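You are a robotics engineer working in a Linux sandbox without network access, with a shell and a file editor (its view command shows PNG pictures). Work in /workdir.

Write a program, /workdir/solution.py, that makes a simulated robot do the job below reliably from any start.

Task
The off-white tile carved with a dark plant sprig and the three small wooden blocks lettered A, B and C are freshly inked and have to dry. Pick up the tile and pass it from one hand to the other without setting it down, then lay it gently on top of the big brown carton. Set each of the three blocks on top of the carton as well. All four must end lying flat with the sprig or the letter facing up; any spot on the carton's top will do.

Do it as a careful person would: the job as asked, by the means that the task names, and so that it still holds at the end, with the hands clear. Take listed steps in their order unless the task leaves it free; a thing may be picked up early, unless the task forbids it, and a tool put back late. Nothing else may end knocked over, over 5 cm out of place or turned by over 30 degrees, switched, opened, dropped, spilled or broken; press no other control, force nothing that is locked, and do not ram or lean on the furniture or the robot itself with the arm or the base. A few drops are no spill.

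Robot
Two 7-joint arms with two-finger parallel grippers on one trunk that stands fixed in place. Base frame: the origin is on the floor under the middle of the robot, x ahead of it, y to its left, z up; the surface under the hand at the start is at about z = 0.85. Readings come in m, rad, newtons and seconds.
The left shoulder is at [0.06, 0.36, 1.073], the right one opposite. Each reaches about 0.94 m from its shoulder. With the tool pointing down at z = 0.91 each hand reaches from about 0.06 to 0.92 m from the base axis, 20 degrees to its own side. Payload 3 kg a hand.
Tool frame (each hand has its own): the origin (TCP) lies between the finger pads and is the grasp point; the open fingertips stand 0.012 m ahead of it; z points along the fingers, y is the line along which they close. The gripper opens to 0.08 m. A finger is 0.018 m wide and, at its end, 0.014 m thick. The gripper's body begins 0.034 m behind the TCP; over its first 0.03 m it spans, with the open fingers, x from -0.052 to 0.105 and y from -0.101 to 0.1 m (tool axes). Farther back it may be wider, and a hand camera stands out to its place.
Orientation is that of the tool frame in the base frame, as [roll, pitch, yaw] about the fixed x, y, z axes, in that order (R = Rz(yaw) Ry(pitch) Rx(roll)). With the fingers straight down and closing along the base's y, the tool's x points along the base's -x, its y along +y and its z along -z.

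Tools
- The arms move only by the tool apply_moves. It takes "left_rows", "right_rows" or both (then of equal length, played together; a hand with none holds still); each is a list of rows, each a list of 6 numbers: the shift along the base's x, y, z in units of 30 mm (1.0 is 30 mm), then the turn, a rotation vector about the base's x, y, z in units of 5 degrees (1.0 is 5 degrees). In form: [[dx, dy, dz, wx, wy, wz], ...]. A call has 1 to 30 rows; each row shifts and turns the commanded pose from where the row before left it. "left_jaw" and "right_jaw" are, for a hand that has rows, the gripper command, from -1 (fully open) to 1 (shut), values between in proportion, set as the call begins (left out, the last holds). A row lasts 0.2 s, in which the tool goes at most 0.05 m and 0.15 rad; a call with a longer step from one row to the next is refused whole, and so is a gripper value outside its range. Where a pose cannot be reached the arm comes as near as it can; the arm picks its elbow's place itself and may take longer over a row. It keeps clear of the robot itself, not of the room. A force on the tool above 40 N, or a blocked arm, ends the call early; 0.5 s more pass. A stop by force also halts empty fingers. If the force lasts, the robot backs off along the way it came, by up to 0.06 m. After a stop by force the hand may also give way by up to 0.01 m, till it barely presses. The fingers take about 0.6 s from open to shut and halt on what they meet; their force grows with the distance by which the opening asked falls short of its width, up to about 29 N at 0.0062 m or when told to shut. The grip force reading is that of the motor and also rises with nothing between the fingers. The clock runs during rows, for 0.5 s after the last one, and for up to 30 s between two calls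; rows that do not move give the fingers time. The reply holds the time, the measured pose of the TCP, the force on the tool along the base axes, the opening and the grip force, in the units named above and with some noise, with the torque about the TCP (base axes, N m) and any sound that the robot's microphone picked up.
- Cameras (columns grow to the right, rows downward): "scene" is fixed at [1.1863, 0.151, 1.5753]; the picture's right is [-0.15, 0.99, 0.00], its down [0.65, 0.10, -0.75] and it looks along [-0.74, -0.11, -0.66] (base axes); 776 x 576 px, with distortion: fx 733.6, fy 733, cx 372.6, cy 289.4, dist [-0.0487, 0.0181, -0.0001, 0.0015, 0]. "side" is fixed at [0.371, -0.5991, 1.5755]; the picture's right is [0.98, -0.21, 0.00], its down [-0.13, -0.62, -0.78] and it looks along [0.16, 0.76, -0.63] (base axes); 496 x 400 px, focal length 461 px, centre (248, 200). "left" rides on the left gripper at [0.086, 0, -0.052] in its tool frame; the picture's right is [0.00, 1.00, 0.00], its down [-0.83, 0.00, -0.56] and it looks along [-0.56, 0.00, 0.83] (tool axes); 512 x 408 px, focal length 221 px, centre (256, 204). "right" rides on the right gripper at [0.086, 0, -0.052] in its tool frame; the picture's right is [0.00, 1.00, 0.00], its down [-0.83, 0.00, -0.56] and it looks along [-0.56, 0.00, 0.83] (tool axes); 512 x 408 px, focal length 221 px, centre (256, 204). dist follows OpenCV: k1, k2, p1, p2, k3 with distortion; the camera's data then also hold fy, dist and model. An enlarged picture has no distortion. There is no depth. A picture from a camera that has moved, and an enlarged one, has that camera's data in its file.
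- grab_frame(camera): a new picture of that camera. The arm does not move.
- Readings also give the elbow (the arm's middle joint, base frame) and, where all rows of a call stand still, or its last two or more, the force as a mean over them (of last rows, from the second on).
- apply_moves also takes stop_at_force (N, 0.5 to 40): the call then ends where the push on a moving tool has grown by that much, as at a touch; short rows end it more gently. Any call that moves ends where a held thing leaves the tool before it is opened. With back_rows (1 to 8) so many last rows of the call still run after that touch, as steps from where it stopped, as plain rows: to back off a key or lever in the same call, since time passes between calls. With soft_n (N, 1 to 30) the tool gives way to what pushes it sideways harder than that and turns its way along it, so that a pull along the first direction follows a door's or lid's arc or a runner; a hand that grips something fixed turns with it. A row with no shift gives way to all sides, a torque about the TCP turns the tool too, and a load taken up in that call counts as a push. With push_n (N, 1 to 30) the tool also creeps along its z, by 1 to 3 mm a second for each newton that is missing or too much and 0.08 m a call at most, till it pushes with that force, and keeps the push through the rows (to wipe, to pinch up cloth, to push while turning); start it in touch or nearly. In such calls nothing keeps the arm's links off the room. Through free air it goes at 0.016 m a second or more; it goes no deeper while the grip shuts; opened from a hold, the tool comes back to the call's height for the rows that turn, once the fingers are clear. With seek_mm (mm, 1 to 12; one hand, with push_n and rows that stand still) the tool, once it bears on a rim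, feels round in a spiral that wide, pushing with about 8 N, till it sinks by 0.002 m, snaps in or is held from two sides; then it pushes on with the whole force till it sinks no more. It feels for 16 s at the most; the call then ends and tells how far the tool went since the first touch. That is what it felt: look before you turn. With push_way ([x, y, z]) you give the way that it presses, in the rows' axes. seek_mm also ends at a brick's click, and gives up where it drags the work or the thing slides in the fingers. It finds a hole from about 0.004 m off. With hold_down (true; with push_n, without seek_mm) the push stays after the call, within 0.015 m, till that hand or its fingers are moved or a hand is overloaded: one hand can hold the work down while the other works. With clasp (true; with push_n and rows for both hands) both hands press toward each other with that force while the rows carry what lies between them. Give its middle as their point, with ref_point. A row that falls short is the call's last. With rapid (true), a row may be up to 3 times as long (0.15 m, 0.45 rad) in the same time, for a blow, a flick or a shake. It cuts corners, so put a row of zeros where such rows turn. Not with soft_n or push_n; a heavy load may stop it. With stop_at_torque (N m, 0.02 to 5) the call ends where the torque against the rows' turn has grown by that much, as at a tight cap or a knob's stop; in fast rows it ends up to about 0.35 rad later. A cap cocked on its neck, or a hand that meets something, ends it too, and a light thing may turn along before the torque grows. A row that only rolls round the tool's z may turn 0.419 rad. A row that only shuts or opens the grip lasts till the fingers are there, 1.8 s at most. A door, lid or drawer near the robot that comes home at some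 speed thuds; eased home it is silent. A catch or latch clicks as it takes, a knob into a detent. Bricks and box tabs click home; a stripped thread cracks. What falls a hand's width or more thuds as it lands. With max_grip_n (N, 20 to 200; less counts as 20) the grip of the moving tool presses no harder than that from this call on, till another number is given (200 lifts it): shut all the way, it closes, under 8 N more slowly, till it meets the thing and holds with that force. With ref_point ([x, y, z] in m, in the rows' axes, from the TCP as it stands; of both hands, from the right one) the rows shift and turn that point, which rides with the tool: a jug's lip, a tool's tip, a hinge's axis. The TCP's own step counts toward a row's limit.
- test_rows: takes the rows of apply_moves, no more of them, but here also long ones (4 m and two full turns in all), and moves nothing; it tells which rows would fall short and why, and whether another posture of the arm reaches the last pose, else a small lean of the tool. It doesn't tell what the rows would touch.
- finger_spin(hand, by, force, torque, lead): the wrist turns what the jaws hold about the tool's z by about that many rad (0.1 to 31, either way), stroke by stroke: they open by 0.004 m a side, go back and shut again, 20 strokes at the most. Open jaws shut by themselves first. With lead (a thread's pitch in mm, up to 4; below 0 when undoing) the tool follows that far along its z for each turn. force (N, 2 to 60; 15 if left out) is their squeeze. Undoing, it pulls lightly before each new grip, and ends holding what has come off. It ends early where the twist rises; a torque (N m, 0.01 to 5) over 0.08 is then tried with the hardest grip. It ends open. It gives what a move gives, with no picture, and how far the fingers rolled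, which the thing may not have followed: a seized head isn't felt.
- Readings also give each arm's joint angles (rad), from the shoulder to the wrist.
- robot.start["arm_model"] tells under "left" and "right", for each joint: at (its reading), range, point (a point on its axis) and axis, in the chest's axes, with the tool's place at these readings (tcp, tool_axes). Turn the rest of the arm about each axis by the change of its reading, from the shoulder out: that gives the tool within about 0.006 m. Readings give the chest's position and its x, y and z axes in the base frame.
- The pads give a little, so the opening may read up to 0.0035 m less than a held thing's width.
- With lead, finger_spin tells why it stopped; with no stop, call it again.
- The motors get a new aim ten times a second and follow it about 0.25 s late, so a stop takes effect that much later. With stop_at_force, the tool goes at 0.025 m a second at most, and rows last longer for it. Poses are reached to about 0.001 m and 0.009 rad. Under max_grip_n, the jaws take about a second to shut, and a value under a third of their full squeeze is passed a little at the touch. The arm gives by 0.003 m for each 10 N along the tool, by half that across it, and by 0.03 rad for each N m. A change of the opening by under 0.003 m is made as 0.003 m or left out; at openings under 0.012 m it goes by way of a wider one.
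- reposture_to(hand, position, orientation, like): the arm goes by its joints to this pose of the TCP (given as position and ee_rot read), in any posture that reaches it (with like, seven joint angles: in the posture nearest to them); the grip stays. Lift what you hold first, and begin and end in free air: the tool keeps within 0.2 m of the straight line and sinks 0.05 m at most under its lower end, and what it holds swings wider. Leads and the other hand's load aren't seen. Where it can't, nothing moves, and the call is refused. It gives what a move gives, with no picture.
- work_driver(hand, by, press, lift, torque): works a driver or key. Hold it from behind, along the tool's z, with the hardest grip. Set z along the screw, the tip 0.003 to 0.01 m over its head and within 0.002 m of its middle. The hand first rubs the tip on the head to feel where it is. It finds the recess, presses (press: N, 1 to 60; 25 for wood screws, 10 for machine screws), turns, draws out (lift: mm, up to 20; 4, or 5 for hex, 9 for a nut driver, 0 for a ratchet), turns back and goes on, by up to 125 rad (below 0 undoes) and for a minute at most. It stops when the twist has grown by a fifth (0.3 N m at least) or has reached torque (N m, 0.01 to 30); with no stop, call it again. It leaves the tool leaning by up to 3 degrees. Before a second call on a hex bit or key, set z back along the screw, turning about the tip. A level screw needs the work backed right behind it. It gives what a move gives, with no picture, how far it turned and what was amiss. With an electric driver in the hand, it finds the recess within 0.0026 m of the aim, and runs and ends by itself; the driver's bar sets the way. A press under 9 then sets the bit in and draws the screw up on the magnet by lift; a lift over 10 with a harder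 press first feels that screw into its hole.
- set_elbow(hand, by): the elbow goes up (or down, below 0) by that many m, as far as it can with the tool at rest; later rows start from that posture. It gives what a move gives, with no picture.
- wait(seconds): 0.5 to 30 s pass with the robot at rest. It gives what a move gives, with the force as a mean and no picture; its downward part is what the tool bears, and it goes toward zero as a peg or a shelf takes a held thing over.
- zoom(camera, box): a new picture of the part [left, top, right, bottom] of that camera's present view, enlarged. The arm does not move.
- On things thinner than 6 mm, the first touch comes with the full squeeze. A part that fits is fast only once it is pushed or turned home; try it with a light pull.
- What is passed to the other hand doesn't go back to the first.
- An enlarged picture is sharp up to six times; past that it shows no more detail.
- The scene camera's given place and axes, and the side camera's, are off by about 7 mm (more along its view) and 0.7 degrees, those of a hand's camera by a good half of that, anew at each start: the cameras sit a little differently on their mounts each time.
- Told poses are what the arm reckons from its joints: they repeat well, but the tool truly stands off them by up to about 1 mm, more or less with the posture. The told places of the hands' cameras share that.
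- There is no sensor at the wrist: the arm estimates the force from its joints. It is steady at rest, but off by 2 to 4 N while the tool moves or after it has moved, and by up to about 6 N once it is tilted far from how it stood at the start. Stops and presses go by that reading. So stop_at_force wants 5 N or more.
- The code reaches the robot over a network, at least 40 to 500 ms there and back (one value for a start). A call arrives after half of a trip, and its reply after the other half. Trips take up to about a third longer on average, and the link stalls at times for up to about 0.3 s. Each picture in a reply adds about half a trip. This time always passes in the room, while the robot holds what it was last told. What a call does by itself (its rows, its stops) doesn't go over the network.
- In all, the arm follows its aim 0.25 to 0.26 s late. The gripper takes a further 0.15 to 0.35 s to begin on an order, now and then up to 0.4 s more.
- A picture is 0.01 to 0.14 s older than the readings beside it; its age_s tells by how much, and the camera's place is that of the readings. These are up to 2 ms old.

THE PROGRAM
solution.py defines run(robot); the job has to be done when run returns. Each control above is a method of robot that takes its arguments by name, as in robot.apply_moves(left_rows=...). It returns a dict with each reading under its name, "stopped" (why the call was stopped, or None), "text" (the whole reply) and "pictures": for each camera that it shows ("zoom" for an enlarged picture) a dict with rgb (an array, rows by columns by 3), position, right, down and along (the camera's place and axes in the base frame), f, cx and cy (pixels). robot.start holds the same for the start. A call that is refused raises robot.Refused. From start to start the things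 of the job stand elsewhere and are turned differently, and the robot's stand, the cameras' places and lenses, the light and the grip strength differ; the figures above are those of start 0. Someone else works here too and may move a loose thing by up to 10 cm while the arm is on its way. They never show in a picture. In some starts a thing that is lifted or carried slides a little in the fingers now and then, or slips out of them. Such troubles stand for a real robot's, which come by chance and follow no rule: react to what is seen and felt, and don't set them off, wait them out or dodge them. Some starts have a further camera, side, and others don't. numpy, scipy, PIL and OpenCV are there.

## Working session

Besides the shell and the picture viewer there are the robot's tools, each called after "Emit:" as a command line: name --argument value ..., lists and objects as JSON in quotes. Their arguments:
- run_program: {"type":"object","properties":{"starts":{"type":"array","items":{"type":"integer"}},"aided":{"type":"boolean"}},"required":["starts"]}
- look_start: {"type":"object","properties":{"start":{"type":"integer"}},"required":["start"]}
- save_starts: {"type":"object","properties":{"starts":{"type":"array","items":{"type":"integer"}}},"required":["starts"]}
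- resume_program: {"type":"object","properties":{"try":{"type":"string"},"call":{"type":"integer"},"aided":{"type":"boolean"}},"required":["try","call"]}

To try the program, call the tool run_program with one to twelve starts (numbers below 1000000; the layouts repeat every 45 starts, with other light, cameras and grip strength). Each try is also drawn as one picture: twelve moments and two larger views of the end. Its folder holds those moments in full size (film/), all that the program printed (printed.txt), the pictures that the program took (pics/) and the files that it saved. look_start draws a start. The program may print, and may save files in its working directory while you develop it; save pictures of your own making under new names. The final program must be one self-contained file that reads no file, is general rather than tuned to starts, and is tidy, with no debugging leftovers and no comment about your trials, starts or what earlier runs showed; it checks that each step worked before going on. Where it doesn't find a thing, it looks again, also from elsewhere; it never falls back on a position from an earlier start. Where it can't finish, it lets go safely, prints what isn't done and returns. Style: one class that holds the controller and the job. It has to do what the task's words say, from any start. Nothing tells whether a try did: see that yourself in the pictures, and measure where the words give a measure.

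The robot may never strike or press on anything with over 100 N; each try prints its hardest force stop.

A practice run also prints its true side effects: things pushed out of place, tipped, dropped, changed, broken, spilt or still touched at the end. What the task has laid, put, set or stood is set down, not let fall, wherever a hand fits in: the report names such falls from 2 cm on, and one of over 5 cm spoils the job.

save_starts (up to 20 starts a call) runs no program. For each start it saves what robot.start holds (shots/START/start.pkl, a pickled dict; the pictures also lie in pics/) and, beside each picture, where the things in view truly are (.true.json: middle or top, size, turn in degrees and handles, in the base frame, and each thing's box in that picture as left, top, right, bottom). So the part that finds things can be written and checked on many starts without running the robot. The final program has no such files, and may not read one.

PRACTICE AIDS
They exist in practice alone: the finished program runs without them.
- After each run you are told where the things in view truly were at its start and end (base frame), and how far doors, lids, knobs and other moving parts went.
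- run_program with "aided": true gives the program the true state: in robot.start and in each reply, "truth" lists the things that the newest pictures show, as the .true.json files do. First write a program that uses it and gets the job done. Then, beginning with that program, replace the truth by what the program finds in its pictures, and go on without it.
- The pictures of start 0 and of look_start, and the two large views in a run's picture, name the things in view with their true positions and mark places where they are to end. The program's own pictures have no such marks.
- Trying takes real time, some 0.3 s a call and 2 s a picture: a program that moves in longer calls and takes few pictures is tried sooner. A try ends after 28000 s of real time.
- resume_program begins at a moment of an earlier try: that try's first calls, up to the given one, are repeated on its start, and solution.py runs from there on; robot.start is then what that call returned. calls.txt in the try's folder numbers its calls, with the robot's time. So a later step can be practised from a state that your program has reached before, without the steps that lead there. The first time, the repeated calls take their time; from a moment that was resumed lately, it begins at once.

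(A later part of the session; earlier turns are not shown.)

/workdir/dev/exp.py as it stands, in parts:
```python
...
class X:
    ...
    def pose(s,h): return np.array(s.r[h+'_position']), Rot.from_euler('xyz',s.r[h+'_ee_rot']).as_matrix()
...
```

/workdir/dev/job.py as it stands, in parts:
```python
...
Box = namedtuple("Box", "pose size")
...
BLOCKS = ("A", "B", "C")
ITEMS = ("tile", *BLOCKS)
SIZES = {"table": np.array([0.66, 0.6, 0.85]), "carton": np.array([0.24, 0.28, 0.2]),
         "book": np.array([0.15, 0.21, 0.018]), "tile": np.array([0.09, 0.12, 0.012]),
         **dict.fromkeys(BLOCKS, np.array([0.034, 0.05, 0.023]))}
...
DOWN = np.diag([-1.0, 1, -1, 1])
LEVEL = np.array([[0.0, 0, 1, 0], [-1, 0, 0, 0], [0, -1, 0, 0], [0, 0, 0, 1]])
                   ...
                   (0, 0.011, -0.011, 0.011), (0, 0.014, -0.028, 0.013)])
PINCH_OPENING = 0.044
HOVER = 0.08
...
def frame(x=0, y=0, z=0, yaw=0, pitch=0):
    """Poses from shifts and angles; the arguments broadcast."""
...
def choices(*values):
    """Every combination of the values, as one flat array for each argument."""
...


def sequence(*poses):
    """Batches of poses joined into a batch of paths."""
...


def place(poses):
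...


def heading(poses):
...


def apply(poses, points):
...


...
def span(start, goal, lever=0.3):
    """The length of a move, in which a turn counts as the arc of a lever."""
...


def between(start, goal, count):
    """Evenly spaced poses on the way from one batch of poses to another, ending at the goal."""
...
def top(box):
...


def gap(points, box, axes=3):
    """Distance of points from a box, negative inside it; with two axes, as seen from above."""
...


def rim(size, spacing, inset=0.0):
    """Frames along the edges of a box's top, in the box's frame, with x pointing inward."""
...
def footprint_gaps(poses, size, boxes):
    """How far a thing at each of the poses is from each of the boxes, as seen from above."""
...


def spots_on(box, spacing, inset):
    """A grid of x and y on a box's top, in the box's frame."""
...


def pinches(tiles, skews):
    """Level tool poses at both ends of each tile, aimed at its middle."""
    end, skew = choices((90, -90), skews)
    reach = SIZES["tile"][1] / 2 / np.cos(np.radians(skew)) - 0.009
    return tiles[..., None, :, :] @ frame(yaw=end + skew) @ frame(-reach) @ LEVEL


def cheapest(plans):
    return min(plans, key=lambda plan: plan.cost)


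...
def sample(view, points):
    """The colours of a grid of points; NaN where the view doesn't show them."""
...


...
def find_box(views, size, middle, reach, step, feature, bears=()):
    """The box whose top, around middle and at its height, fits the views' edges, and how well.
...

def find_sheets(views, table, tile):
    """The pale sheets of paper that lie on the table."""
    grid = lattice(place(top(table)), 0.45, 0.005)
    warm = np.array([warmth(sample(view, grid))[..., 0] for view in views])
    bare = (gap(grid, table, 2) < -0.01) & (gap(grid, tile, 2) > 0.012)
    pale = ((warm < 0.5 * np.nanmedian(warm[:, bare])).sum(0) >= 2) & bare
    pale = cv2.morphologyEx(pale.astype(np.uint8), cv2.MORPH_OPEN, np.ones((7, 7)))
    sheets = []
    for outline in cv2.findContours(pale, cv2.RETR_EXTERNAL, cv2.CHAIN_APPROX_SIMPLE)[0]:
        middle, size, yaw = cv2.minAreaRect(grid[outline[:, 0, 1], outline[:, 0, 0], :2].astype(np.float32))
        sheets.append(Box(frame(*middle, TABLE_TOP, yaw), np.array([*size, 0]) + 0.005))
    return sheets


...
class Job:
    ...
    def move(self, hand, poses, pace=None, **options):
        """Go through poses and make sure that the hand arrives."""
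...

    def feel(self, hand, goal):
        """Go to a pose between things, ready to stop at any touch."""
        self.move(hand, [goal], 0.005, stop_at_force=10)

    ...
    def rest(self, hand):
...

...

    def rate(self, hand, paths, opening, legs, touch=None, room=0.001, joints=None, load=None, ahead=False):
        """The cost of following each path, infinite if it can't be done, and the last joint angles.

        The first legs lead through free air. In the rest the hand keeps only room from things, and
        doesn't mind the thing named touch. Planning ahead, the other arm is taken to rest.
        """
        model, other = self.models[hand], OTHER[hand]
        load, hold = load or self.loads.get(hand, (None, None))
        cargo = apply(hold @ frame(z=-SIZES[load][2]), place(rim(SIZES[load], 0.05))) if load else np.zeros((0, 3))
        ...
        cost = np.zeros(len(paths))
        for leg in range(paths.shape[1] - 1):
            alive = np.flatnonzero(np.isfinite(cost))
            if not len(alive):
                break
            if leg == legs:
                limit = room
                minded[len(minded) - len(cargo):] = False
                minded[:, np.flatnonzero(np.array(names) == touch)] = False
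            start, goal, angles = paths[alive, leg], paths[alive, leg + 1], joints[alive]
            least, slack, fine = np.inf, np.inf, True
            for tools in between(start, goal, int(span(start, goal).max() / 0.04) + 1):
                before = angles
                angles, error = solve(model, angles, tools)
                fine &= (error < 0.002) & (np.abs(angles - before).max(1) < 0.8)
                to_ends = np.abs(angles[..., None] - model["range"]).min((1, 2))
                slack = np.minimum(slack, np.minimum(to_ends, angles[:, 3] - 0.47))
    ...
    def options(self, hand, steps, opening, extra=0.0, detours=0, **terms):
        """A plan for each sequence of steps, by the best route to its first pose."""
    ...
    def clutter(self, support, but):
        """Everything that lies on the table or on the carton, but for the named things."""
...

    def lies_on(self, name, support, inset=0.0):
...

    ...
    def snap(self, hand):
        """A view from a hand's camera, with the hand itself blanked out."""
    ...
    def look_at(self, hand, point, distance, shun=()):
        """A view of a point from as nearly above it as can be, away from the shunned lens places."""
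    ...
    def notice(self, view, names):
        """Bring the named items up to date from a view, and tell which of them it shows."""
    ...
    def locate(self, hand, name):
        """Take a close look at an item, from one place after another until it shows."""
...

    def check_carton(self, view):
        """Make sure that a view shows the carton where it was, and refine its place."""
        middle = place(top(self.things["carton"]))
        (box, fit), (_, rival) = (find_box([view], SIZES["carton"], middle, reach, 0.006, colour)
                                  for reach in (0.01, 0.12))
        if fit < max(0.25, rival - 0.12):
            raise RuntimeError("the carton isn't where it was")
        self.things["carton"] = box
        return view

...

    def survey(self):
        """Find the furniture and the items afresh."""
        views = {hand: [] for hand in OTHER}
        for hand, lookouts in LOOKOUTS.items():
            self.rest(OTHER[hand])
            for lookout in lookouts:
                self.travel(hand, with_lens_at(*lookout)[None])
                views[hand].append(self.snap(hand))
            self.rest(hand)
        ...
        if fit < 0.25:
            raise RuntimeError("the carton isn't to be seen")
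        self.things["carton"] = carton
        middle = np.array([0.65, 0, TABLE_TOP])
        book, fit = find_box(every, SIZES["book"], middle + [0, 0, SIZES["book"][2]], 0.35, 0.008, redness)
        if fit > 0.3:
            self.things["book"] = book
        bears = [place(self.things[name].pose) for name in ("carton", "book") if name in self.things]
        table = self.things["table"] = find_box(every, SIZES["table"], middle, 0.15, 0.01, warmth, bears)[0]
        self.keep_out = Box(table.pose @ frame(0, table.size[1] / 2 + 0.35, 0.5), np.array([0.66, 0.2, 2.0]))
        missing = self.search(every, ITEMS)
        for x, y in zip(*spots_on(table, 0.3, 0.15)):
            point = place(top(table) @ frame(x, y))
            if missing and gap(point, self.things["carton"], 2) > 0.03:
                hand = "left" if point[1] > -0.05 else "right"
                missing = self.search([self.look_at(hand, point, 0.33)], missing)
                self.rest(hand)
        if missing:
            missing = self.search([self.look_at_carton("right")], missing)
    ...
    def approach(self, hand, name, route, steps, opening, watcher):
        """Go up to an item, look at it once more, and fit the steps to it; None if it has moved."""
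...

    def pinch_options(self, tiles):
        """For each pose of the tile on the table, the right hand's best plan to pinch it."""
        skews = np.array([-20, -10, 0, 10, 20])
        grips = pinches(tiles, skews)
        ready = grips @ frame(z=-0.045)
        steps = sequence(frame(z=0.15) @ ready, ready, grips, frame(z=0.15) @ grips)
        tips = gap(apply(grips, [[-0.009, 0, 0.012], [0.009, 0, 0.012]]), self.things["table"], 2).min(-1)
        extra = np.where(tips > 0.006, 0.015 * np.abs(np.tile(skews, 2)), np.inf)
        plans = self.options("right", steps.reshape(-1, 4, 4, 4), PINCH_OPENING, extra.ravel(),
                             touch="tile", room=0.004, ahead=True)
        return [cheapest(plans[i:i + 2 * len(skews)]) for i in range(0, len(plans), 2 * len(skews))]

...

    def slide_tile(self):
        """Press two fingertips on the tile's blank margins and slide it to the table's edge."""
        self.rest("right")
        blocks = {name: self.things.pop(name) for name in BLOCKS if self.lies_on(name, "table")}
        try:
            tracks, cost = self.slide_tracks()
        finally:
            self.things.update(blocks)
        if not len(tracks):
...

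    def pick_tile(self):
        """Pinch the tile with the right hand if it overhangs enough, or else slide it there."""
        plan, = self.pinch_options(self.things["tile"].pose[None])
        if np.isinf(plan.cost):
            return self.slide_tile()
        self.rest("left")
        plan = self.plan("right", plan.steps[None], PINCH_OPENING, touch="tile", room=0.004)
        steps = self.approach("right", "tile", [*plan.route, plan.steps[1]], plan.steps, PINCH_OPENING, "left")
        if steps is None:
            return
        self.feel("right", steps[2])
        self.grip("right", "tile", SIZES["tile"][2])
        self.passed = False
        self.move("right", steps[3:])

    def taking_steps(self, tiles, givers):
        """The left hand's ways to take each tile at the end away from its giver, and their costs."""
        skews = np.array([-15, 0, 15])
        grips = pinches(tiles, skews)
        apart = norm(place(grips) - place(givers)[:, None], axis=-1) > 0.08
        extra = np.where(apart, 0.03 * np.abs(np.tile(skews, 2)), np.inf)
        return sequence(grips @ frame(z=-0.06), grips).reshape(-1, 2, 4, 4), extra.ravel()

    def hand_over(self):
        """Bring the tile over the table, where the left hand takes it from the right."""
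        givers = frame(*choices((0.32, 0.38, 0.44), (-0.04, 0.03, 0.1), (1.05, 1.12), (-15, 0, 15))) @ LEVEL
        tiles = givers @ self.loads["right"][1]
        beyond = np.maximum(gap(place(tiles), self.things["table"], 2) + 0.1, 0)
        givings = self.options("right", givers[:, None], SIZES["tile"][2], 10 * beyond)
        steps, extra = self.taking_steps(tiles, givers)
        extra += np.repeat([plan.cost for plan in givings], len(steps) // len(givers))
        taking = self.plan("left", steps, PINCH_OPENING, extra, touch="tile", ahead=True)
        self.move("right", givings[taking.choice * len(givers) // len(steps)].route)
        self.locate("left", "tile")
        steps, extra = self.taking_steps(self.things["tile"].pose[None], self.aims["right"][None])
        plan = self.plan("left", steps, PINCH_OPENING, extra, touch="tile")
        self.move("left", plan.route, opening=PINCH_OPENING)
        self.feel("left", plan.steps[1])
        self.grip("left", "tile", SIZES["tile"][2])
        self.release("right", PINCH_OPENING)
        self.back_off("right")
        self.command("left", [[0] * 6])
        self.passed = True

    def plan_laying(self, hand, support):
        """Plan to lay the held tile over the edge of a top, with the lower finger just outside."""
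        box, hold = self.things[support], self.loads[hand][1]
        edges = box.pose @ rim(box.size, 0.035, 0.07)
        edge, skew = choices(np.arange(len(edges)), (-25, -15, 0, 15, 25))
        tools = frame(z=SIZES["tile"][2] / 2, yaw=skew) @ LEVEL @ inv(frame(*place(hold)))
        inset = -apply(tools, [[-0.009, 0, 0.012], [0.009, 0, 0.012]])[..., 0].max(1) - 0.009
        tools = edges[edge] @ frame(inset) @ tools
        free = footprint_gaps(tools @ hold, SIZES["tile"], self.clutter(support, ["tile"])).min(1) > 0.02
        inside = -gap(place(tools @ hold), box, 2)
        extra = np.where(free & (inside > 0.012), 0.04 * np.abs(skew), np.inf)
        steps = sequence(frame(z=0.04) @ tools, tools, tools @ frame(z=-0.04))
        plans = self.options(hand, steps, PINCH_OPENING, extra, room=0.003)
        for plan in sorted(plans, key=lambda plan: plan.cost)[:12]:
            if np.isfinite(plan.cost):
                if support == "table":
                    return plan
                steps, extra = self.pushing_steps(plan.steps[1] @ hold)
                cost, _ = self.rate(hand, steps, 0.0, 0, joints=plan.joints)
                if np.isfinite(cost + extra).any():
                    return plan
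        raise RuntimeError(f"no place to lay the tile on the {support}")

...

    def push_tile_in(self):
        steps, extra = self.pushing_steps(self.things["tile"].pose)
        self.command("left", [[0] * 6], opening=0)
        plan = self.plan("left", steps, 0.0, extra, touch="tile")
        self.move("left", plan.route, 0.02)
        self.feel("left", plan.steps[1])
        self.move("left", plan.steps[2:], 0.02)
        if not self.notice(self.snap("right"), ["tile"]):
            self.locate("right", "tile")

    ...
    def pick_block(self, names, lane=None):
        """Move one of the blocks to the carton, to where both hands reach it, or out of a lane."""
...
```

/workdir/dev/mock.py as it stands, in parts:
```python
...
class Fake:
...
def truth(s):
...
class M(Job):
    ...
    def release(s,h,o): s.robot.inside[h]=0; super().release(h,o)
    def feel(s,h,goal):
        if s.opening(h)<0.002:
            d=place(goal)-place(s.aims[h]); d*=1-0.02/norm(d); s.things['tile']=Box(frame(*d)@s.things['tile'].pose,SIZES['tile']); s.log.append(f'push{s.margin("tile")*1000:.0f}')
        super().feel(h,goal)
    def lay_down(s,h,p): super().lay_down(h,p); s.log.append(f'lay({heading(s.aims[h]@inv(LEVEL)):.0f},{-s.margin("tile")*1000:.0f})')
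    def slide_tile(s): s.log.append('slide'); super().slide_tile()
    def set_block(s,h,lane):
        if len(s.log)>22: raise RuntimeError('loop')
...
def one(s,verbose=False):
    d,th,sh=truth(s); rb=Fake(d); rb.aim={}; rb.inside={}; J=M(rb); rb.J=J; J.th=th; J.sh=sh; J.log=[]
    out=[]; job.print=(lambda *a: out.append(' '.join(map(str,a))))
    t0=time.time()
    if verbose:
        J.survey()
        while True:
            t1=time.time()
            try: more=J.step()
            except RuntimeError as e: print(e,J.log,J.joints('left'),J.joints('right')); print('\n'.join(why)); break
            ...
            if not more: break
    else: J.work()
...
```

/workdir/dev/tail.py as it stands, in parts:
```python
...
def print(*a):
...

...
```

```bash
cd /workdir/dev && cp job.py job_v1.py && python - <<'E'
import re
s=open('job.py').read()
def sub(a,b,cnt=1):
    global s
    assert s.count(a)>=1,a
    s=s.replace(a,b,cnt)
i=s.index('def pinches('); j=s.index('def cheapest')
s=s[:i]+'''def pinches(tiles, ways):
    """Level tool poses at the rim of each tile, aimed at its middle along the given ways."""
    to_rim = 1 / np.abs(frame(yaw=ways)[:, :2, 0] / SIZES["tile"][:2] * 2).max(1)
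    return tiles[..., None, :, :] @ frame(yaw=ways) @ frame(-np.minimum(to_rim - 0.009, 0.056)) @ LEVEL


'''+s[j:]
sub('''def find_sheets(''','''def fit_edge(view, edge):
    """The frame on the table's edge, moved to where a close view shows that edge."""
    shift, yaw = choices(np.arange(-0.04, 0.04, 0.001), np.arange(-2, 2.1, 0.25))
    trials = edge @ frame(shift, yaw=yaw)
    inner, outer = (sample(view, apply(trials, place(frame(x, np.linspace(-0.2, 0.2, 60)))))
                    for x in (0.0015, -0.0015))
    return trials[np.nan_to_num((inner - outer) @ [1, 0, -1]).sum(1).argmax()]


def find_sheets(''')
sub('''        table = self.things["table"] = find_box(every, SIZES["table"], middle, 0.15, 0.01, warmth, bears)[0]
        self.keep_out = Box(table.pose @ frame(0, table.size[1] / 2 + 0.35, 0.5), np.array([0.66, 0.2, 2.0]))
''','''        if "table" not in self.things:
            self.gauge(find_box(every, SIZES["table"], middle, 0.15, 0.01, warmth, bears)[0])
        table = self.things["table"]
''')
sub('''    def survey(self):''','''    def gauge(self, table):
        """Take over a table, with its near edge measured from close by."""
        self.things["table"] = table
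        self.keep_out = Box(table.pose @ frame(0, table.size[1] / 2 + 0.35, 0.5), np.array([0.66, 0.2, 2.0]))
        edge = top(table) @ frame(-table.size[0] / 2, 0.1)
        view = self.look_at("left", place(edge @ frame(0.05)), 0.25)
        self.things["table"] = Box(fit_edge(view, edge) @ inv(edge) @ table.pose, table.size)

    def survey(self):''')
i=s.index('    def pinch_options('); j=s.index('    def pick_tile(')
s=s[:i]+'''    def pinch_options(self, tiles, room):
        """For each pose of the tile on the table, the right hand's best plan to pinch it."""
        ways = np.arange(0, 360, 10)
        grips = pinches(tiles, ways)
        ready = grips @ frame(z=-0.045)
        steps = sequence(frame(z=0.15) @ ready, ready, grips, frame(z=0.15) @ grips)
        tips = gap(apply(grips, TIPS), self.things["table"], 2).min(-1)
        extra = 0.012 * np.abs(ways % 180 - 90) + 100 * np.maximum(0.012 - tips, 0)
        plans = self.options("right", steps.reshape(-1, 4, 4, 4), PINCH_OPENING,
                             np.where(tips > room, extra, np.inf).ravel(), touch="tile", room=0.002, ahead=True)
        return [cheapest(plans[i:i + len(ways)]) for i in range(0, len(plans), len(ways))]

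    def push_tracks(self):
        """Ways to push the tile to the table's near edge: start, via and end, square to its sides."""
        table, tile = self.things["table"], self.things["tile"]
        yaw, aside, onward = choices((0, 90), np.arange(-15, 16) * 0.02, np.arange(-100, 101) * 0.004)
        first, second = frame(yaw=yaw)[:, :3, :2].transpose(2, 0, 1)
        vias = tile.pose @ frame(*(first * aside[:, None]).T)
        ends = vias @ frame(*(second * onward[:, None]).T)
        inside = table.size[:2] / 2 + place(inv(table.pose) @ ends)[:, :2] * [1, -1]
        borne = gap(place(vias), table, 2) < max(-0.025, gap(place(tile.pose), table, 2) + 1e-4)
        fit = borne & (0.014 < inside[:, 0]) & (inside[:, 0] < 0.028) & (-gap(place(ends), table, 2) > 0.014)
        cost = 4 * (np.abs(aside) + np.abs(onward)) + 1.5 * (aside != 0) + 80 * (0.028 - inside[:, 0])
        return sequence(tile.pose, vias, ends)[fit & (onward != 0)], cost[fit & (onward != 0)]

    def push_gaps(self, tracks, boxes):
        """For each track and box, by how much the tile and the pushing fingers stay clear of the box."""
        half, into_tile = SIZES["tile"][:2] / 2, inv(tracks[0, 0])
        stops = place(into_tile @ tracks)[..., :2].round(6)
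        start, end = stops[:, :2], stops[:, 1:]
        way = np.sign(end - start)
        fingers = start - way * (half + 0.015)
        middles = np.concatenate([(start + end) / 2, fingers], 1)
        halves = np.concatenate([half + np.abs(end - start) / 2, np.where(way, 0.017, 0.04)], 1)
        gaps = []
        for box in boxes:
            points = apply(into_tile @ box.pose, place(rim(box.size, 0.015)))[:, :2]
            wanted = np.minimum(0.008, (np.abs(points) - half).max(1).min() - 0.002)
            beyond = (np.abs(points - middles[:, :, None]) - halves[:, :, None]).max(3).min(2)
            gaps.append(np.minimum(beyond[:, :2].min(1) - wanted, beyond[:, 2:].min(1) + (box.size[2] < 0.01)))
        return np.transpose(gaps)

    def push_options(self, blocks):
        """The best tracks that end with the tile ready to be pinched, costs, and the blocks in the way."""
        tracks, cost = self.push_tracks()
        gaps = self.push_gaps(tracks, [*(self.things[name] for name in blocks), *self.clutter("table", ITEMS)])
        blocked = gaps[:, :len(blocks)] < 0
        cost += 0.5 * np.exp(-gaps.clip(0) / 0.01).sum(1) + 10 * blocked.sum(1)
        order = [i for i in np.argsort(cost) if gaps[i, len(blocks):].min() > 0]
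        for first in range(0, len(order), 30):
            some = order[first:first + 30]
            worth = cost[some] + [plan.cost for plan in self.pinch_options(tracks[some, 2], 0.009)]
            best = [i for i in np.argsort(worth) if np.isfinite(worth[i])]
            if best:
                return tracks[some][best], worth[best], blocked[some][best]
        raise RuntimeError("no way to push the tile to the table's edge")

    def push_tile(self):
        """Push the tile by its side with two fingers, one leg of the way to the table's edge."""
        self.rest("right")
        blocks = [name for name in BLOCKS if self.lies_on(name, "table")]
        tracks, cost, blocked = self.push_options(blocks)
        if blocked[0].any():
            lane = [Box(poses[0], SIZES["tile"] + [0.06, 0.06, 0]) for leg in (0, 1)
                    for poses in between(tracks[:1, leg], tracks[:1, leg + 1], 6)]
            return self.pick_block([name for name, hit in zip(blocks, blocked[0]) if hit], lane)
        track, facing = choices(np.flatnonzero(~blocked.any(1)), (0, 180))
        start, via, end = tracks[track].swapaxes(0, 1)
        goal = np.where((span(start, via) > 0.001)[:, None, None], via, end)
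        shift = place(inv(start) @ goal)
        yaw = np.degrees(np.arctan2(shift[:, 1], shift[:, 0]))
        half = np.where(np.abs(shift[:, 0]) > 0.001, *SIZES["tile"][:2]) / 2
        behind, touching = (frame(yaw=yaw) @ frame(-half - way, 0, 0.009, facing) @ DOWN for way in (0.019, 0.009))
        steps = sequence(frame(z=HOVER) @ start @ behind, start @ behind, goal @ touching, goal @ behind,
                         frame(z=HOVER) @ goal @ behind)
        plan = self.plan("left", steps, PINCH_OPENING, cost[track] + 0.5 * (facing == 0), touch=("tile", "table"))
        steps = self.approach("left", "tile", plan.route, plan.steps, PINCH_OPENING, "left")
        if steps is None:
            return
        self.move("left", [frame(z=0.02) @ steps[1]], 0.02)
        self.feel("left", steps[1])
        self.feel("left", plan.steps[2])
        self.things["tile"] = Box(goal[plan.choice], SIZES["tile"])
        self.move("left", plan.steps[3:], 0.02)
        if not self.notice(self.snap("left"), ["tile"]):
            self.locate("left", "tile")

'''+s[j:]
sub('''        plan, = self.pinch_options(self.things["tile"].pose[None])
        if np.isinf(plan.cost):
            return self.slide_tile()''','''        plan, = self.pinch_options(self.things["tile"].pose[None], 0.005)
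        if np.isinf(plan.cost):
            return self.push_tile()''')
sub('''plan.steps[None], PINCH_OPENING, touch="tile", room=0.004)''','''plan.steps[None], PINCH_OPENING, touch="tile", room=0.002)''')
sub('''        skews = np.array([-15, 0, 15])
        grips = pinches(tiles, skews)
        apart = norm(place(grips) - place(givers)[:, None], axis=-1) > 0.08
        extra = np.where(apart, 0.03 * np.abs(np.tile(skews, 2)), np.inf)''','''        end, skew = choices((90, -90), (-15, 0, 15))
        grips = pinches(tiles, end + skew)
        apart = norm(place(grips) - place(givers)[:, None], axis=-1) > 0.055
        extra = np.where(apart, 0.03 * np.abs(skew), np.inf)''')
sub('(1.05, 1.12), (-15, 0, 15))) @ LEVEL','(1.05, 1.12), range(-15, 76, 15))) @ LEVEL')
sub('np.flatnonzero(np.array(names) == touch)','np.flatnonzero(np.isin(names, touch))')
sub('touch=None, room=0.001','touch="", room=0.001')
sub('''-apply(tools, [[-0.009, 0, 0.012], [0.009, 0, 0.012]])[..., 0]''','''-apply(tools, TIPS)[..., 0]''')
sub('''PINCH_OPENING = 0.044''','''TIPS = ((-0.009, 0, 0.012), (0.009, 0, 0.012))
PINCH_OPENING = 0.044''')
open('job.py','w').write(s)
m=open('mock.py').read()
m=m.replace("    def slide_tile(s): s.log.append('slide'); super().slide_tile()\n","""    def push_tile(s):
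        a=s.things['tile'].pose; s.log.append('P')
        if len(s.log)>22: raise RuntimeError('loop')
        super().push_tile(); b=s.things['tile'].pose; s.J_tr.append(b)
        if norm(place(a)-place(b))>1e-4: s.log[-1]=f'P{1000*norm(place(a)-place(b)):.0f}/{-1000*gap(place(b),s.things["table"],2):.0f}'
""").replace("J.log=[]","J.log=[]; J.J_tr=[]")
open('mock.py','w').write(m)
t=open('tail.py').read().replace('slide_tile','push_tile'); open('tail.py','w').write(t)
E
time python mock.py all
```

```text
0 cpu 6 sim 44 calls 21 slack 0.84 P P P P | Trouble: no way to push the tile to the table's edge; Not on the carton as asked: tile, A, B, C
1 cpu 2 sim 44 calls 21 slack 0.93 P P P P | Trouble: no way to push the tile to the table's edge; Not on the carton as asked: tile, A, B, C
2 cpu 12 sim 89 calls 36 slack 0.10 P20/164 P168/19 r:tile(0) lay(0,394) | Trouble: no safe way for the left hand; Not on the carton as asked: tile, A, B, C
3 cpu 10 sim 44 calls 21 slack 0.93 P P P P | Trouble: no safe way for the left hand; Not on the carton as asked: tile, A, B, C
4 cpu 10 sim 183 calls 67 slack 0.20 P72/27 r:tile(-6) l:tile(-155) lay(-87,30) push15 r:C >c r:A >c r:B >c | All four lie on the carton.
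5 cpu 11 sim 93 calls 36 slack 0.28 P P P60/114 P120/17 r:tile(6) | Trouble: no way to push the tile to the table's edge; Trouble: no safe way for the left hand; Trouble: no place to lay the tile on the table; Not on the carton as asked: tile, A, B, C
6 cpu 12 sim 194 calls 75 slack 0.14 P20/61 P48/16 r:tile(0) l:tile(-100) lay(-89,37) push20 l:C >c r:B >c l:A >c | All four lie on the carton.
7 cpu 13 sim 208 calls 78 slack 0.15 P108/26 r:tile(6) l:tile(-180) lay(-85,37) push20 r:C >c r:A >c l:B >t r:B >c | All four lie on the carton.
8 cpu 10 sim 172 calls 67 slack 0.08 P44/19 r:tile(15) l:tile(-145) lay(-101,30) push15 r:B >c r:A >c r:C >c | All four lie on the carton.
9 cpu 11 sim 184 calls 70 slack 0.18 P48/26 r:tile(12) l:tile(-150) lay(-85,30) push15 r:B >c l:A >c r:C >c | All four lie on the carton.
10 cpu 13 sim 165 calls 65 slack 0.13 P56/27 r:tile(15) l:tile(175) lay(-71,30) push15 r:B >c r:A >c r:C >c | All four lie on the carton.
11 cpu 11 sim 167 calls 66 slack 0.15 P112/25 r:tile(4) l:tile(-150) lay(-72,30) push15 l:C >c r:B >c r:A >c | All four lie on the carton.
12 cpu 15 sim 222 calls 87 slack 0.15 P P P P60/37 P84/14 r:tile(4) l:tile(-125) lay(-91,30) push15 r:B >c r:A >c r:C >c | Trouble: no way to push the tile to the table's edge; All four lie on the carton.
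13 cpu 16 sim 228 calls 87 slack 0.10 P P l:A >t P160/128 P116/17 r:tile(-3) l:tile(-100) lay(-111,37) push20 l:C >c r:A >c r:B >c | Trouble: no way to push the tile to the table's edge; All four lie on the carton.
14 cpu 11 sim 174 calls 68 slack 0.12 P72/24 r:tile(10) l:tile(-175) lay(-75,30) push15 l:C >c r:B >c r:A >c | All four lie on the carton.
15 cpu 11 sim 189 calls 71 slack 0.07 P120/111 P100/14 r:tile(-5) l:tile(-100) lay(-90,37) push20 r:A >c r:C >c r:B >c | All four lie on the carton.
16 cpu 12 sim 190 calls 71 slack 0.13 P40/92 P80/28 r:tile(14) l:tile(-155) lay(-84,43) push14 r:B >c r:C >c r:A >c | All four lie on the carton.
17 cpu 2 sim 44 calls 21 slack 0.92 P P P P | Trouble: no way to push the tile to the table's edge; Not on the carton as asked: tile, A, B, C
18 cpu 11 sim 174 calls 66 slack 0.17 P32/27 r:tile(10) l:tile(-160) lay(-83,30) push15 r:B >c r:A >c r:C >c | All four lie on the carton.
19 cpu 14 sim 208 calls 81 slack 0.14 P l:A >t P40/229 P208/27 r:tile(4) l:tile(-170) lay(-82,51) push15 r:B >c r:A >c r:C >c | All four lie on the carton.
20 cpu 5 sim 44 calls 21 slack 0.93 P P P P | Trouble: no way to push the tile to the table's edge; Not on the carton as asked: tile, A, B, C
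21 cpu 2 sim 44 calls 21 slack 0.93 P P P P | Trouble: no way to push the tile to the table's edge; Not on the carton as asked: tile, A, B, C
22 cpu 17 sim 68 calls 32 slack 0.51 P P P l:A >t P P | Trouble: no way to push the tile to the table's edge; Trouble: no safe way for the left hand; Not on the carton as asked: tile, A, B, C
23 cpu 13 sim 178 calls 67 slack 0.26 P132/25 r:tile(6) l:tile(180) lay(-108,30) push15 l:C >c r:A >c r:B >c | All four lie on the carton.
24 cpu 2 sim 44 calls 21 slack 0.93 P P P P | Trouble: no way to push the tile to the table's edge; Not on the carton as asked: tile, A, B, C
25 cpu 2 sim 44 calls 21 slack 0.92 P P P P | Trouble: no way to push the tile to the table's edge; Not on the carton as asked: tile, A, B, C
26 cpu 8 sim 43 calls 21 slack 0.80 P P P P | Trouble: no way to push the tile to the table's edge; Not on the carton as asked: tile, A, B, C
27 cpu 16 sim 240 calls 91 slack 0.33 P l:B >t P60/191 P188/17 r:tile(-43) l:tile(-100) lay(-101,50) push5 r:B >c r:A >c l:C >t r:C >c | All four lie on the carton.
28 cpu 17 sim 202 calls 73 slack 0.10 P160/39 P124/28 r:tile(5) l:tile(-175) lay(-90,30) push15 r:B >c r:A >c r:C >c | All four lie on the carton.
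29 cpu 1 sim 44 calls 21 slack 0.92 P P P P | Trouble: no way to push the tile to the table's edge; Not on the carton as asked: tile, A, B, C
30 cpu 1 sim 44 calls 21 slack 0.93 P P P P | Trouble: no way to push the tile to the table's edge; Not on the carton as asked: tile, A, B, C
31 cpu 2 sim 44 calls 21 slack 0.93 P P P P | Trouble: no way to push the tile to the table's edge; Not on the carton as asked: tile, A, B, C
32 cpu 13 sim 201 calls 78 slack 0.11 P132/27 r:tile(5) l:tile(-180) lay(-87,30) push15 r:C >c r:B >c l:A >t r:A >c | All four lie on the carton.
33 cpu 11 sim 168 calls 65 slack 0.15 P64/15 r:tile(-1) l:tile(-180) lay(-87,51) push15 r:B >c r:A >c r:C >c | All four lie on the carton.
34 cpu 2 sim 43 calls 21 slack 0.92 P P P P | Trouble: no way to push the tile to the table's edge; Not on the carton as asked: tile, A, B, C
35 cpu 14 sim 176 calls 67 slack 0.09 P52/26 r:tile(13) l:tile(170) lay(-93,32) push13 l:C >c r:B >c r:A >c | All four lie on the carton.
36 cpu 14 sim 44 calls 21 slack 0.93 P P P P | Trouble: no safe way for the left hand; Not on the carton as asked: tile, A, B, C
37 cpu 12 sim 44 calls 21 slack 0.93 P P P P | Trouble: no safe way for the left hand; Not on the carton as asked: tile, A, B, C
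38 cpu 6 sim 44 calls 21 slack 0.92 P P P P | Trouble: no way to push the tile to the table's edge; Not on the carton as asked: tile, A, B, C
39 cpu 11 sim 94 calls 37 slack 0.13 P20/79 P56/27 r:tile(11) l:tile(-170) | Trouble: no safe way for the left hand; Trouble: no safe way for the right hand; Trouble: no place to lay the tile on the table; Not on the carton as asked: tile, A, B, C
40 cpu 16 sim 225 calls 85 slack 0.07 P220/66 P40/26 r:tile(-4) l:tile(-180) lay(-90,30) push15 r:A >c r:C >c l:B >t r:B >c | All four lie on the carton.
41 cpu 18 sim 181 calls 69 slack 0.16 P152/23 r:tile(4) l:tile(-180) lay(-88,32) push13 r:C >c l:A >c r:B >c | All four lie on the carton.
42 cpu 13 sim 186 calls 70 slack 0.25 P92/20 r:tile(6) l:tile(-145) lay(-89,30) push15 r:B >c l:C >c r:A >c | All four lie on the carton.
43 cpu 16 sim 200 calls 73 slack 0.14 P160/41 P64/18 r:tile(9) l:tile(-135) lay(-88,30) push15 r:C >c r:A >c r:B >c | All four lie on the carton.
44 cpu 14 sim 169 calls 64 slack 0.15 P116/26 r:tile(9) l:tile(170) lay(-84,37) push20 r:C >c r:B >c r:A >c | All four lie on the carton.
real	3m52.989s
user	7m38.906s
sys	0m0.488s
```

```bash
cd /workdir/dev && cat > t20.py <<'E'
from mock import *
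def setup(s):
    d,th,sh=truth(s); rb=Fake(d); rb.aim={}; rb.inside={}; J=M(rb); rb.J=J; J.th=th; J.sh=sh; J.log=[]; J.J_tr=[]; J.survey(); return J
if __name__=='__main__':
  for s in (1,12,17):
    J=setup(s)
    for n in ITEMS: J.things.pop(n)
    tb=J.things['table']; print(s,place(tb.pose))
    ys=np.arange(-0.1,0.31,0.04); hs=np.arange(-40,61,10)
    for roll in (0,180):
        y,h=choices(ys,hs)
        grips=top(tb)@frame(-0.33-0.024,y,0.006,h)@LEVEL@frame(yaw=roll)
        ready=grips@frame(z=-0.045)
        steps=sequence(frame(z=0.15)@ready,ready,grips,frame(z=0.15)@grips)
        P=J.options('right',steps,PINCH_OPENING,0.0,detours=0,touch='tile',room=0.002,ahead=True)
        C=np.array([p.cost for p in P]).reshape(len(ys),-1)
        print('roll',roll,'   ',' '.join(f'{a:4d}' for a in hs))
        for yy,r in zip(ys,C):
            if np.isfinite(r).any(): print(f'{yy:6.2f}     ',' '.join(f'{c:4.1f}' if np.isfinite(c) else '   .' for c in r))
E
python t20.py
```

```text
1 [0.62  0.    0.425]
roll 0      -40  -30  -20  -10    0   10   20   30   40   50   60
 -0.10         .    .  1.8    .    .    .    .    .    .    .    .
 -0.06         .    .    .  1.8    .    .    .    .    .    .    .
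 -0.02         .    .    .    .  1.9    .    .    .    .    .    .
  0.02         .    .    .    .  1.6  2.1    .    .    .    .    .
  0.06         .    .    .    .    .  1.8    .    .    .    .    .
roll 180      -40  -30  -20  -10    0   10   20   30   40   50   60
12 [0.67  0.    0.425]
roll 0      -40  -30  -20  -10    0   10   20   30   40   50   60
 -0.02         .    .    .    .  1.9    .    .    .    .    .    .
  0.02         .    .    .    .    .  2.4    .    .    .    .    .
roll 180      -40  -30  -20  -10    0   10   20   30   40   50   60
17 [ 0.72  -0.088  0.425]
roll 0      -40  -30  -20  -10    0   10   20   30   40   50   60
 -0.10         .    .    .    .  0.9    .    .    .    .    .    .
 -0.06         .    .    .    .  0.9    .    .    .    .    .    .
 -0.02         .    .    .    .  0.9  0.8  0.8  0.9    .    .    .
  0.02         .    .    .    .  1.0  0.8  0.8  0.9    .    .    .
  0.06         .    .    .    .    .  0.9  0.8  0.9    .    .    .
  0.10         .    .    .    .    .    .  0.9  0.9    .    .    .
  0.14         .    .    .    .    .    .    .  1.0    .    .    .
roll 180      -40  -30  -20  -10    0   10   20   30   40   50   60
```

```bash
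cd /workdir/dev && cat > t21.py <<'E'
from t20 import *
J=setup(1)
for n in ITEMS: J.things.pop(n)
tb=J.things['table']
print(J.models['right']['range'].T, J.resting['right'])
for y,h in [(0.02,0),(0.06,10),(0.1,10),(0.1,20),(0.1,30),(0.14,20),(0.14,30),(0.18,40),(0.06,20),(0.06,0),(0.02,20),(0.02,-10)]:
    grips=top(tb)@frame(-0.33-0.024,np.array([y]),0.006,h)@LEVEL
    ready=grips@frame(z=-0.045)
    steps=sequence(frame(z=0.15)@ready,ready,grips,frame(z=0.15)@grips)
    why.clear()
    P=J.options('right',steps,PINCH_OPENING,0.0,detours=0,touch='tile',room=0.002,ahead=True)
    print(y,h,round(P[0].cost,1),P[0].joints,[w[6:] for w in why if 'ok' not in w])
E
python t21.py
```

```text
[[-2.862 -1.728 -2.862  0.105 -2.862 -0.576 -3.648]
 [ 2.862  1.728  2.862  3.037  2.862  3.124  2.077]] [ 0.145 -0.415 -0.024  1.723 -0.01   1.834 -0.142]
0.02 0 1.6 [ 0.    -1.236  1.609  2.731 -0.702  0.534  0.67 ] []
0.06 10 1.8 [-0.055 -1.397  1.605  2.71  -0.721  0.269  0.697] []
0.1 10 inf None ["2/2 {'fixed4:4': 1}", "3/3 {'fixed4:4': 1}", "7/7 {'fixed4:4': 1}"]
0.1 20 inf None ["4/3 {'q2': 1}", "8/7 {'q2': 1}"]
0.1 30 inf None ["0/1 {'q4': 1}", "1/2 {'q4': 1}", "2/3 {'q4': 1}", "6/7 {'q4': 1}"]
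0.14 20 inf None ["4/3 {'q2': 1}", "8/7 {'q2': 1}"]
0.14 30 inf None ["0/1 {'q4': 1}", "1/2 {'q4': 1}", "2/3 {'q4': 1}", "6/7 {'q4': 1}"]
0.18 40 inf None ["0/1 {'q4': 1}", "1/2 {'q4': 1}", "2/3 {'q4': 1}", "6/7 {'q4': 1}"]
0.06 20 inf None ["4/3 {'q2': 1}", "8/7 {'q2': 1}"]
0.06 0 inf None ["2/2 {'fixed4:4': 1}", "3/3 {'fixed4:4': 1}", "7/7 {'fixed4:4': 1}"]
0.02 20 inf None ["0/1 {'q4': 1}", "1/2 {'q4': 1}", "2/3 {'q4': 1}", "6/7 {'q4': 1}"]
0.02 -10 inf None ["2/2 {'fixed4:4': 1}", "3/3 {'fixed4:4': 1}", "7/7 {'fixed4:4': 1}"]
```

```bash
cd /workdir/dev && python - <<'E'
s=open('job.py').read()
def sub(a,b,cnt=1):
    global s
    assert s.count(a)>=1,a
    s=s.replace(a,b,cnt)
sub('''def cheapest(''','''def pushers(tiles, goals):
    """Tool poses in the tile's frame, and openings, for two fingers to push tiles to their goals.

    The fingers bear on one side if the way is nearly square to it, or else astride a corner.
    """
    half, ways = SIZES["tile"][:2] / 2, place(inv(tiles) @ goals)[:, :2]
    signs = np.sign(ways) * (np.abs(ways) > 0.26 * norm(ways, axis=1, keepdims=True))
    astride = signs.all(1)
    middles = -signs * half / (1 + astride[:, None])
    yaw = np.degrees(np.arctan2(signs[:, 1] * half[0], signs[:, 0] * half[1]))
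    return frame(*middles.T, 0.009, yaw) @ frame(-0.009), np.where(astride, norm(half), PINCH_OPENING)


def cheapest(''')
i=s.index('    def push_tracks('); j=s.index('    def pick_tile(')
s=s[:i]+'''    def push_tracks(self):
        """Ways over the table (start, via, end) that leave the tile ready to be pinched, and costs."""
        table, tile = self.things["table"], self.things["tile"]
        inside, along = choices((0.015, 0.02, 0.026), np.arange(-0.1, 0.21, 0.02))
        spots = place(top(table) @ frame(inside - table.size[0] / 2, along, tile.size[2] / 2))
        ends = frame(*spots.T, heading(tile.pose))
        free = footprint_gaps(ends, tile.size, self.clutter("table", ITEMS)).min(1) > 0.008
        ends, inside = ends[free], inside[free]
        worth = [plan.cost for plan in self.pinch_options(ends, 0.008)] + 60 * (0.026 - inside)
        vias = place(top(table) @ frame(*spots_on(table, 0.03, 0.04), tile.size[2] / 2))
        vias = vias[np.abs(norm(vias - place(tile.pose), axis=1) - 0.12) < 0.1]
        end, via = choices(np.flatnonzero(np.isfinite(worth)), np.arange(len(vias) + 1))
        vias = frame(*np.vstack([place(tile.pose), vias]).T, heading(tile.pose))
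        tracks = sequence(tile.pose, vias[via], ends[end])
        return tracks, worth[end] + 4 * norm(np.diff(place(tracks), axis=1), axis=2).sum(1) + 2 * (via > 0)

    def push_gaps(self, tracks, boxes):
        """For each track and box, by how much the tile and the pushing fingers stay clear of the box."""
        size, tall = SIZES["tile"], np.array([box.size[2] > 0.01 for box in boxes])
        wanted = np.minimum(0.008, footprint_gaps(tracks[0, 0], size, boxes) - 0.002)
        gaps = []
        for start, goal in zip(tracks.swapaxes(0, 1), tracks.swapaxes(0, 1)[1:]):
            tools, opening = pushers(start, goal)
            fingers = tools[:, None] @ frame(-0.006, (opening[:, None] / 2 + 0.007) * [1, -1])
            counts = tall & (span(start, goal) > 0.001)[:, None]
            for poses in (start, *between(start, goal, 10)):
                gaps.append(footprint_gaps(poses, size, boxes) - wanted)
                to_fingers = [gap(place(poses[:, None] @ fingers), box, 2).min(1) for box in boxes]
                gaps.append(np.where(counts, np.transpose(to_fingers) - 0.02, 1))
        return np.min(gaps, 0)

    def push_tile(self):
        """Push the tile by its rim with two fingers, one leg of the way to the table's edge."""
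        self.rest("right")
        blocks = {name: self.things.pop(name) for name in BLOCKS if self.lies_on(name, "table")}
        try:
            tracks, cost = self.push_tracks()
        finally:
            self.things.update(blocks)
        if not len(tracks):
            raise RuntimeError("no place at the table's edge to pinch the tile")
        gaps = self.push_gaps(tracks, [*blocks.values(), *self.clutter("table", ITEMS)])
        blocked = gaps[:, :len(blocks)] < 0
        cost = cost + 0.5 * np.exp(-gaps.clip(0) / 0.01).sum(1) + 8 * blocked.sum(1)
        cost[gaps[:, len(blocks):].min(1) < 0] = np.inf
        best = np.argsort(cost)[:30]
        if blocked[best[0]].any():
            lane = [Box(poses[0], SIZES["tile"] + [0.04, 0.04, 0]) for leg in (0, 1)
                    for poses in between(tracks[best[:1], leg], tracks[best[:1], leg + 1], 6)]
            return self.pick_block([name for name, hit in zip(blocks, blocked[best[0]]) if hit], lane)
        track, facing = choices(best[~blocked[best].any(1)], (0, 180))
        start, via, end = tracks[track].swapaxes(0, 1)
        goal = np.where((span(start, via) > 0.001)[:, None, None], via, end)
        tools, opening = pushers(start, goal)
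        behind, touching = (tools @ frame(-way, yaw=facing) @ DOWN for way in (0.011, 0))
        steps = sequence(frame(z=HOVER) @ start @ behind, start @ behind, start @ touching, goal @ touching,
                         goal @ behind, frame(z=HOVER) @ goal @ behind)
        plan = self.plan("left", steps, opening, cost[track] + 0.5 * (facing == 0), touch=("tile", "table"),
                         room=-0.001)
        steps = self.approach("left", "tile", plan.route, plan.steps, opening[plan.choice], "left")
        if steps is None:
            return
        self.move("left", [frame(z=0.02) @ steps[1]], 0.02)
        self.feel("left", *steps[1:3], plan.steps[3])
        self.things["tile"] = Box(goal[plan.choice], SIZES["tile"])
        self.move("left", plan.steps[4:], 0.02)
        if not self.notice(self.snap("left"), ["tile"]):
            self.locate("left", "tile")

'''+s[j:]
sub('''    def feel(self, hand, goal):
        """Go to a pose between things, ready to stop at any touch."""
        self.move(hand, [goal], 0.005, stop_at_force=10)''','''    def feel(self, hand, *poses):
        """Go through poses between things, ready to stop at any firm touch."""
        self.move(hand, poses, 0.005, stop_at_force=10)''')
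sub('ways = np.arange(0, 360, 10)','ways = np.arange(0, 360, 5)')
sub('end, skew = choices((90, -90), (-15, 0, 15))','end, skew = choices((90, -90), (-40, -28, -15, 0, 15, 28, 40))')
sub('range(-15, 76, 15))) @ LEVEL','(-15, 0, 15, 30))) @ LEVEL')
open('job.py','w').write(s)
m=open('mock.py').read()
m=m.replace("def feel(s,h,goal):\n","def feel(s,h,*poses):\n        goal=poses[-1]\n").replace("super().feel(h,goal)","super().feel(h,*poses)")
m=m.replace("    def check_carton(","    def gauge(s,t): pass\n    def check_carton(")
open('mock.py','w').write(m)
E
time python mock.py all
```

```text
0 cpu 16 sim 181 calls 67 slack 0.21 P115/15 r:tile(11) l:tile(-108) lay(-86,39) push19 l:C >c l:B >c r:A >c | All four lie on the carton.
1 cpu 12 sim 166 calls 64 slack 0.11 P223/15 r:tile(2) l:tile(-100) lay(-94,30) push15 r:B >c r:C >c r:A >c | All four lie on the carton.
2 cpu 12 sim 190 calls 69 slack 0.29 P163/20 r:tile(0) l:tile(-103) lay(-82,39) push19 r:B >c l:A >c r:C >c | All four lie on the carton.
3 cpu 14 sim 202 calls 77 slack 0.10 P216/26 r:tile(5) l:tile(180) lay(-83,32) push13 r:C >c r:B >c l:A >t r:A >c | All four lie on the carton.
4 cpu 12 sim 182 calls 66 slack 0.20 P62/26 r:tile(-1) l:tile(-145) lay(-87,30) push15 r:C >c r:A >c r:B >c | All four lie on the carton.
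5 cpu 11 sim 179 calls 67 slack 0.22 P134/15 r:tile(11) l:tile(-108) lay(-90,39) push19 l:B >c l:A >c r:C >c | All four lie on the carton.
6 cpu 11 sim 182 calls 69 slack 0.29 P40/15 r:tile(5) l:tile(-105) lay(-89,37) push20 l:C >c r:B >c l:A >c | All four lie on the carton.
7 cpu 16 sim 202 calls 77 slack 0.16 P99/26 r:tile(1) l:tile(170) lay(-85,30) push15 r:C >c r:A >c l:B >t r:B >c | All four lie on the carton.
8 cpu 12 sim 174 calls 66 slack 0.18 P41/20 r:tile(10) l:tile(-140) lay(-101,30) push15 r:B >c r:A >c r:C >c | All four lie on the carton.
9 cpu 14 sim 181 calls 69 slack 0.14 P33/26 r:tile(7) l:tile(-145) lay(-85,30) push15 r:B >c l:A >c r:C >c | All four lie on the carton.
10 cpu 15 sim 168 calls 65 slack 0.16 P63/26 r:tile(5) l:tile(-175) lay(-71,30) push15 r:B >c r:A >c r:C >c | All four lie on the carton.
11 cpu 14 sim 168 calls 65 slack 0.23 P97/26 r:tile(9) l:tile(-155) lay(-72,30) push15 l:C >c r:B >c r:A >c | All four lie on the carton.
12 cpu 12 sim 178 calls 67 slack 0.10 P102/15 r:tile(9) l:tile(-130) lay(-91,30) push15 r:B >c r:A >c r:C >c | All four lie on the carton.
13 cpu 12 sim 179 calls 67 slack 0.08 P178/15 r:tile(2) l:tile(-105) lay(-111,37) push20 r:A >c l:C >c r:B >c | All four lie on the carton.
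14 cpu 19 sim 181 calls 68 slack 0.17 P71/26 r:tile(5) l:tile(175) lay(-75,30) push15 l:C >c r:B >c r:A >c | All four lie on the carton.
15 cpu 13 sim 174 calls 66 slack 0.23 P135/15 r:tile(0) l:tile(-105) lay(-90,37) push20 r:A >c r:C >c r:B >c | All four lie on the carton.
16 cpu 17 sim 177 calls 65 slack 0.22 P92/26 r:tile(9) l:tile(-150) lay(-84,43) push14 r:B >c r:C >c r:A >c | All four lie on the carton.
17 cpu 24 sim 216 calls 85 slack 0.47 P30/15 r:tile(-17) l:tile(-135) lay(-64,51) push15 r:C >c l:B >t r:B >c l:A >t r:A >c | All four lie on the carton.
18 cpu 14 sim 174 calls 65 slack 0.18 P29/26 r:tile(10) l:tile(-160) lay(-83,30) push15 r:B >c r:A >c r:C >c | All four lie on the carton.
19 cpu 13 sim 178 calls 66 slack 0.14 P212/26 r:tile(4) l:tile(-170) lay(-82,51) push15 r:B >c r:A >c r:C >c | All four lie on the carton.
20 cpu 13 sim 196 calls 76 slack 0.15 P118/15 r:tile(5) l:tile(-110) lay(-80,37) push20 r:B >c r:A >c l:C >t r:C >c | All four lie on the carton.
21 cpu 16 sim 205 calls 80 slack 0.32 P128/40 P120/15 r:tile(-44) l:tile(-85) lay(-68,43) push14 r:B >c r:A >c l:C >t r:C >c | All four lie on the carton.
22 cpu 14 sim 211 calls 78 slack 0.05 P215/15 r:tile(9) l:tile(-108) lay(-100,39) push19 r:A >c r:C >c l:B >t r:B >c | All four lie on the carton.
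23 cpu 17 sim 177 calls 67 slack 0.17 P139/26 r:tile(1) l:tile(-175) lay(-108,30) push15 l:C >c r:A >c r:B >c | All four lie on the carton.
24 cpu 14 sim 208 calls 78 slack 0.25 P284/15 r:tile(8) l:tile(-115) lay(-95,30) push15 r:A >c r:B >c l:C >t r:C >c | All four lie on the carton.
25 cpu 10 sim 186 calls 67 slack 0.11 P239/15 r:tile(3) l:tile(-100) lay(-89,30) push15 r:B >c r:C >c r:A >c | All four lie on the carton.
26 cpu 15 sim 209 calls 79 slack 0.06 P176/20 r:tile(13) l:tile(-140) lay(-86,30) push15 r:C >c r:B >c l:A >t l:A >c | All four lie on the carton.
27 cpu 17 sim 220 calls 85 slack 0.34 P l:B >t P200/15 r:tile(-43) l:tile(-100) lay(-101,50) push5 r:B >c r:A >c l:C >t r:C >c | All four lie on the carton.
28 cpu 12 sim 186 calls 67 slack 0.14 P196/26 r:tile(5) l:tile(-175) lay(-90,30) push15 r:B >c r:A >c r:C >c | All four lie on the carton.
29 cpu 1 sim 44 calls 21 slack 0.92 P P P P | Trouble: no place at the table's edge to pinch the tile; Not on the carton as asked: tile, A, B, C
30 cpu 14 sim 172 calls 64 slack 0.05 P99/15 r:tile(6) l:tile(-110) lay(-100,30) push15 r:B >c r:C >c r:A >c | All four lie on the carton.
31 cpu 14 sim 210 calls 77 slack 0.24 P r:A >t P186/15 r:tile(3) l:tile(-110) lay(-102,30) push15 r:B >c r:A >c r:C >c | All four lie on the carton.
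32 cpu 19 sim 202 calls 78 slack 0.28 P133/26 r:tile(5) l:tile(-180) lay(-87,30) push15 r:C >c r:B >c l:A >t r:A >c | All four lie on the carton.
33 cpu 17 sim 167 calls 64 slack 0.10 P53/26 r:tile(4) l:tile(-170) lay(-87,51) push15 r:B >c r:A >c r:C >c | All four lie on the carton.
34 cpu 12 sim 190 calls 70 slack 0.15 P91/15 r:tile(9) l:tile(-115) lay(-93,30) push15 l:A >c r:C >c l:B >c | All four lie on the carton.
35 cpu 19 sim 171 calls 66 slack 0.15 P46/26 r:tile(3) l:tile(-180) lay(-93,32) push13 l:C >c r:B >c r:A >c | All four lie on the carton.
36 cpu 15 sim 86 calls 35 slack 0.10 P63/40 P31/40 P31/40 P P P P | Trouble: no safe way for the left hand; Not on the carton as asked: tile, A, B, C
37 cpu 18 sim 201 calls 78 slack 0.15 P97/26 r:tile(13) l:tile(-145) lay(-86,30) push15 l:C >c l:A >c l:B >t r:B >c | All four lie on the carton.
38 cpu 3 sim 44 calls 21 slack 0.92 P P P P | Trouble: no place at the table's edge to pinch the tile; Not on the carton as asked: tile, A, B, C
39 cpu 20 sim 172 calls 64 slack 0.21 P61/20 r:tile(11) l:tile(-170) lay(-95,30) push15 r:A >c r:C >c r:B >c | All four lie on the carton.
40 cpu 15 sim 210 calls 79 slack 0.08 P175/26 r:tile(6) l:tile(-175) lay(-90,30) push15 r:A >c r:C >c l:B >t r:B >c | All four lie on the carton.
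41 cpu 15 sim 181 calls 68 slack 0.16 P153/26 r:tile(4) l:tile(-180) lay(-88,32) push13 r:C >c l:A >c r:B >c | All four lie on the carton.
42 cpu 15 sim 193 calls 68 slack 0.11 P58/26 r:tile(16) l:tile(-155) lay(-89,30) push15 r:B >c r:A >c r:C >c | All four lie on the carton.
43 cpu 11 sim 186 calls 67 slack 0.18 P175/15 r:tile(4) l:tile(-130) lay(-88,30) push15 r:C >c r:A >c r:B >c | All four lie on the carton.
44 cpu 12 sim 169 calls 64 slack 0.15 P150/26 r:tile(4) l:tile(175) lay(-84,37) push20 r:C >c r:B >c r:A >c | All four lie on the carton.
real	5m15.982s
user	10m21.261s
sys	0m1.423s
```

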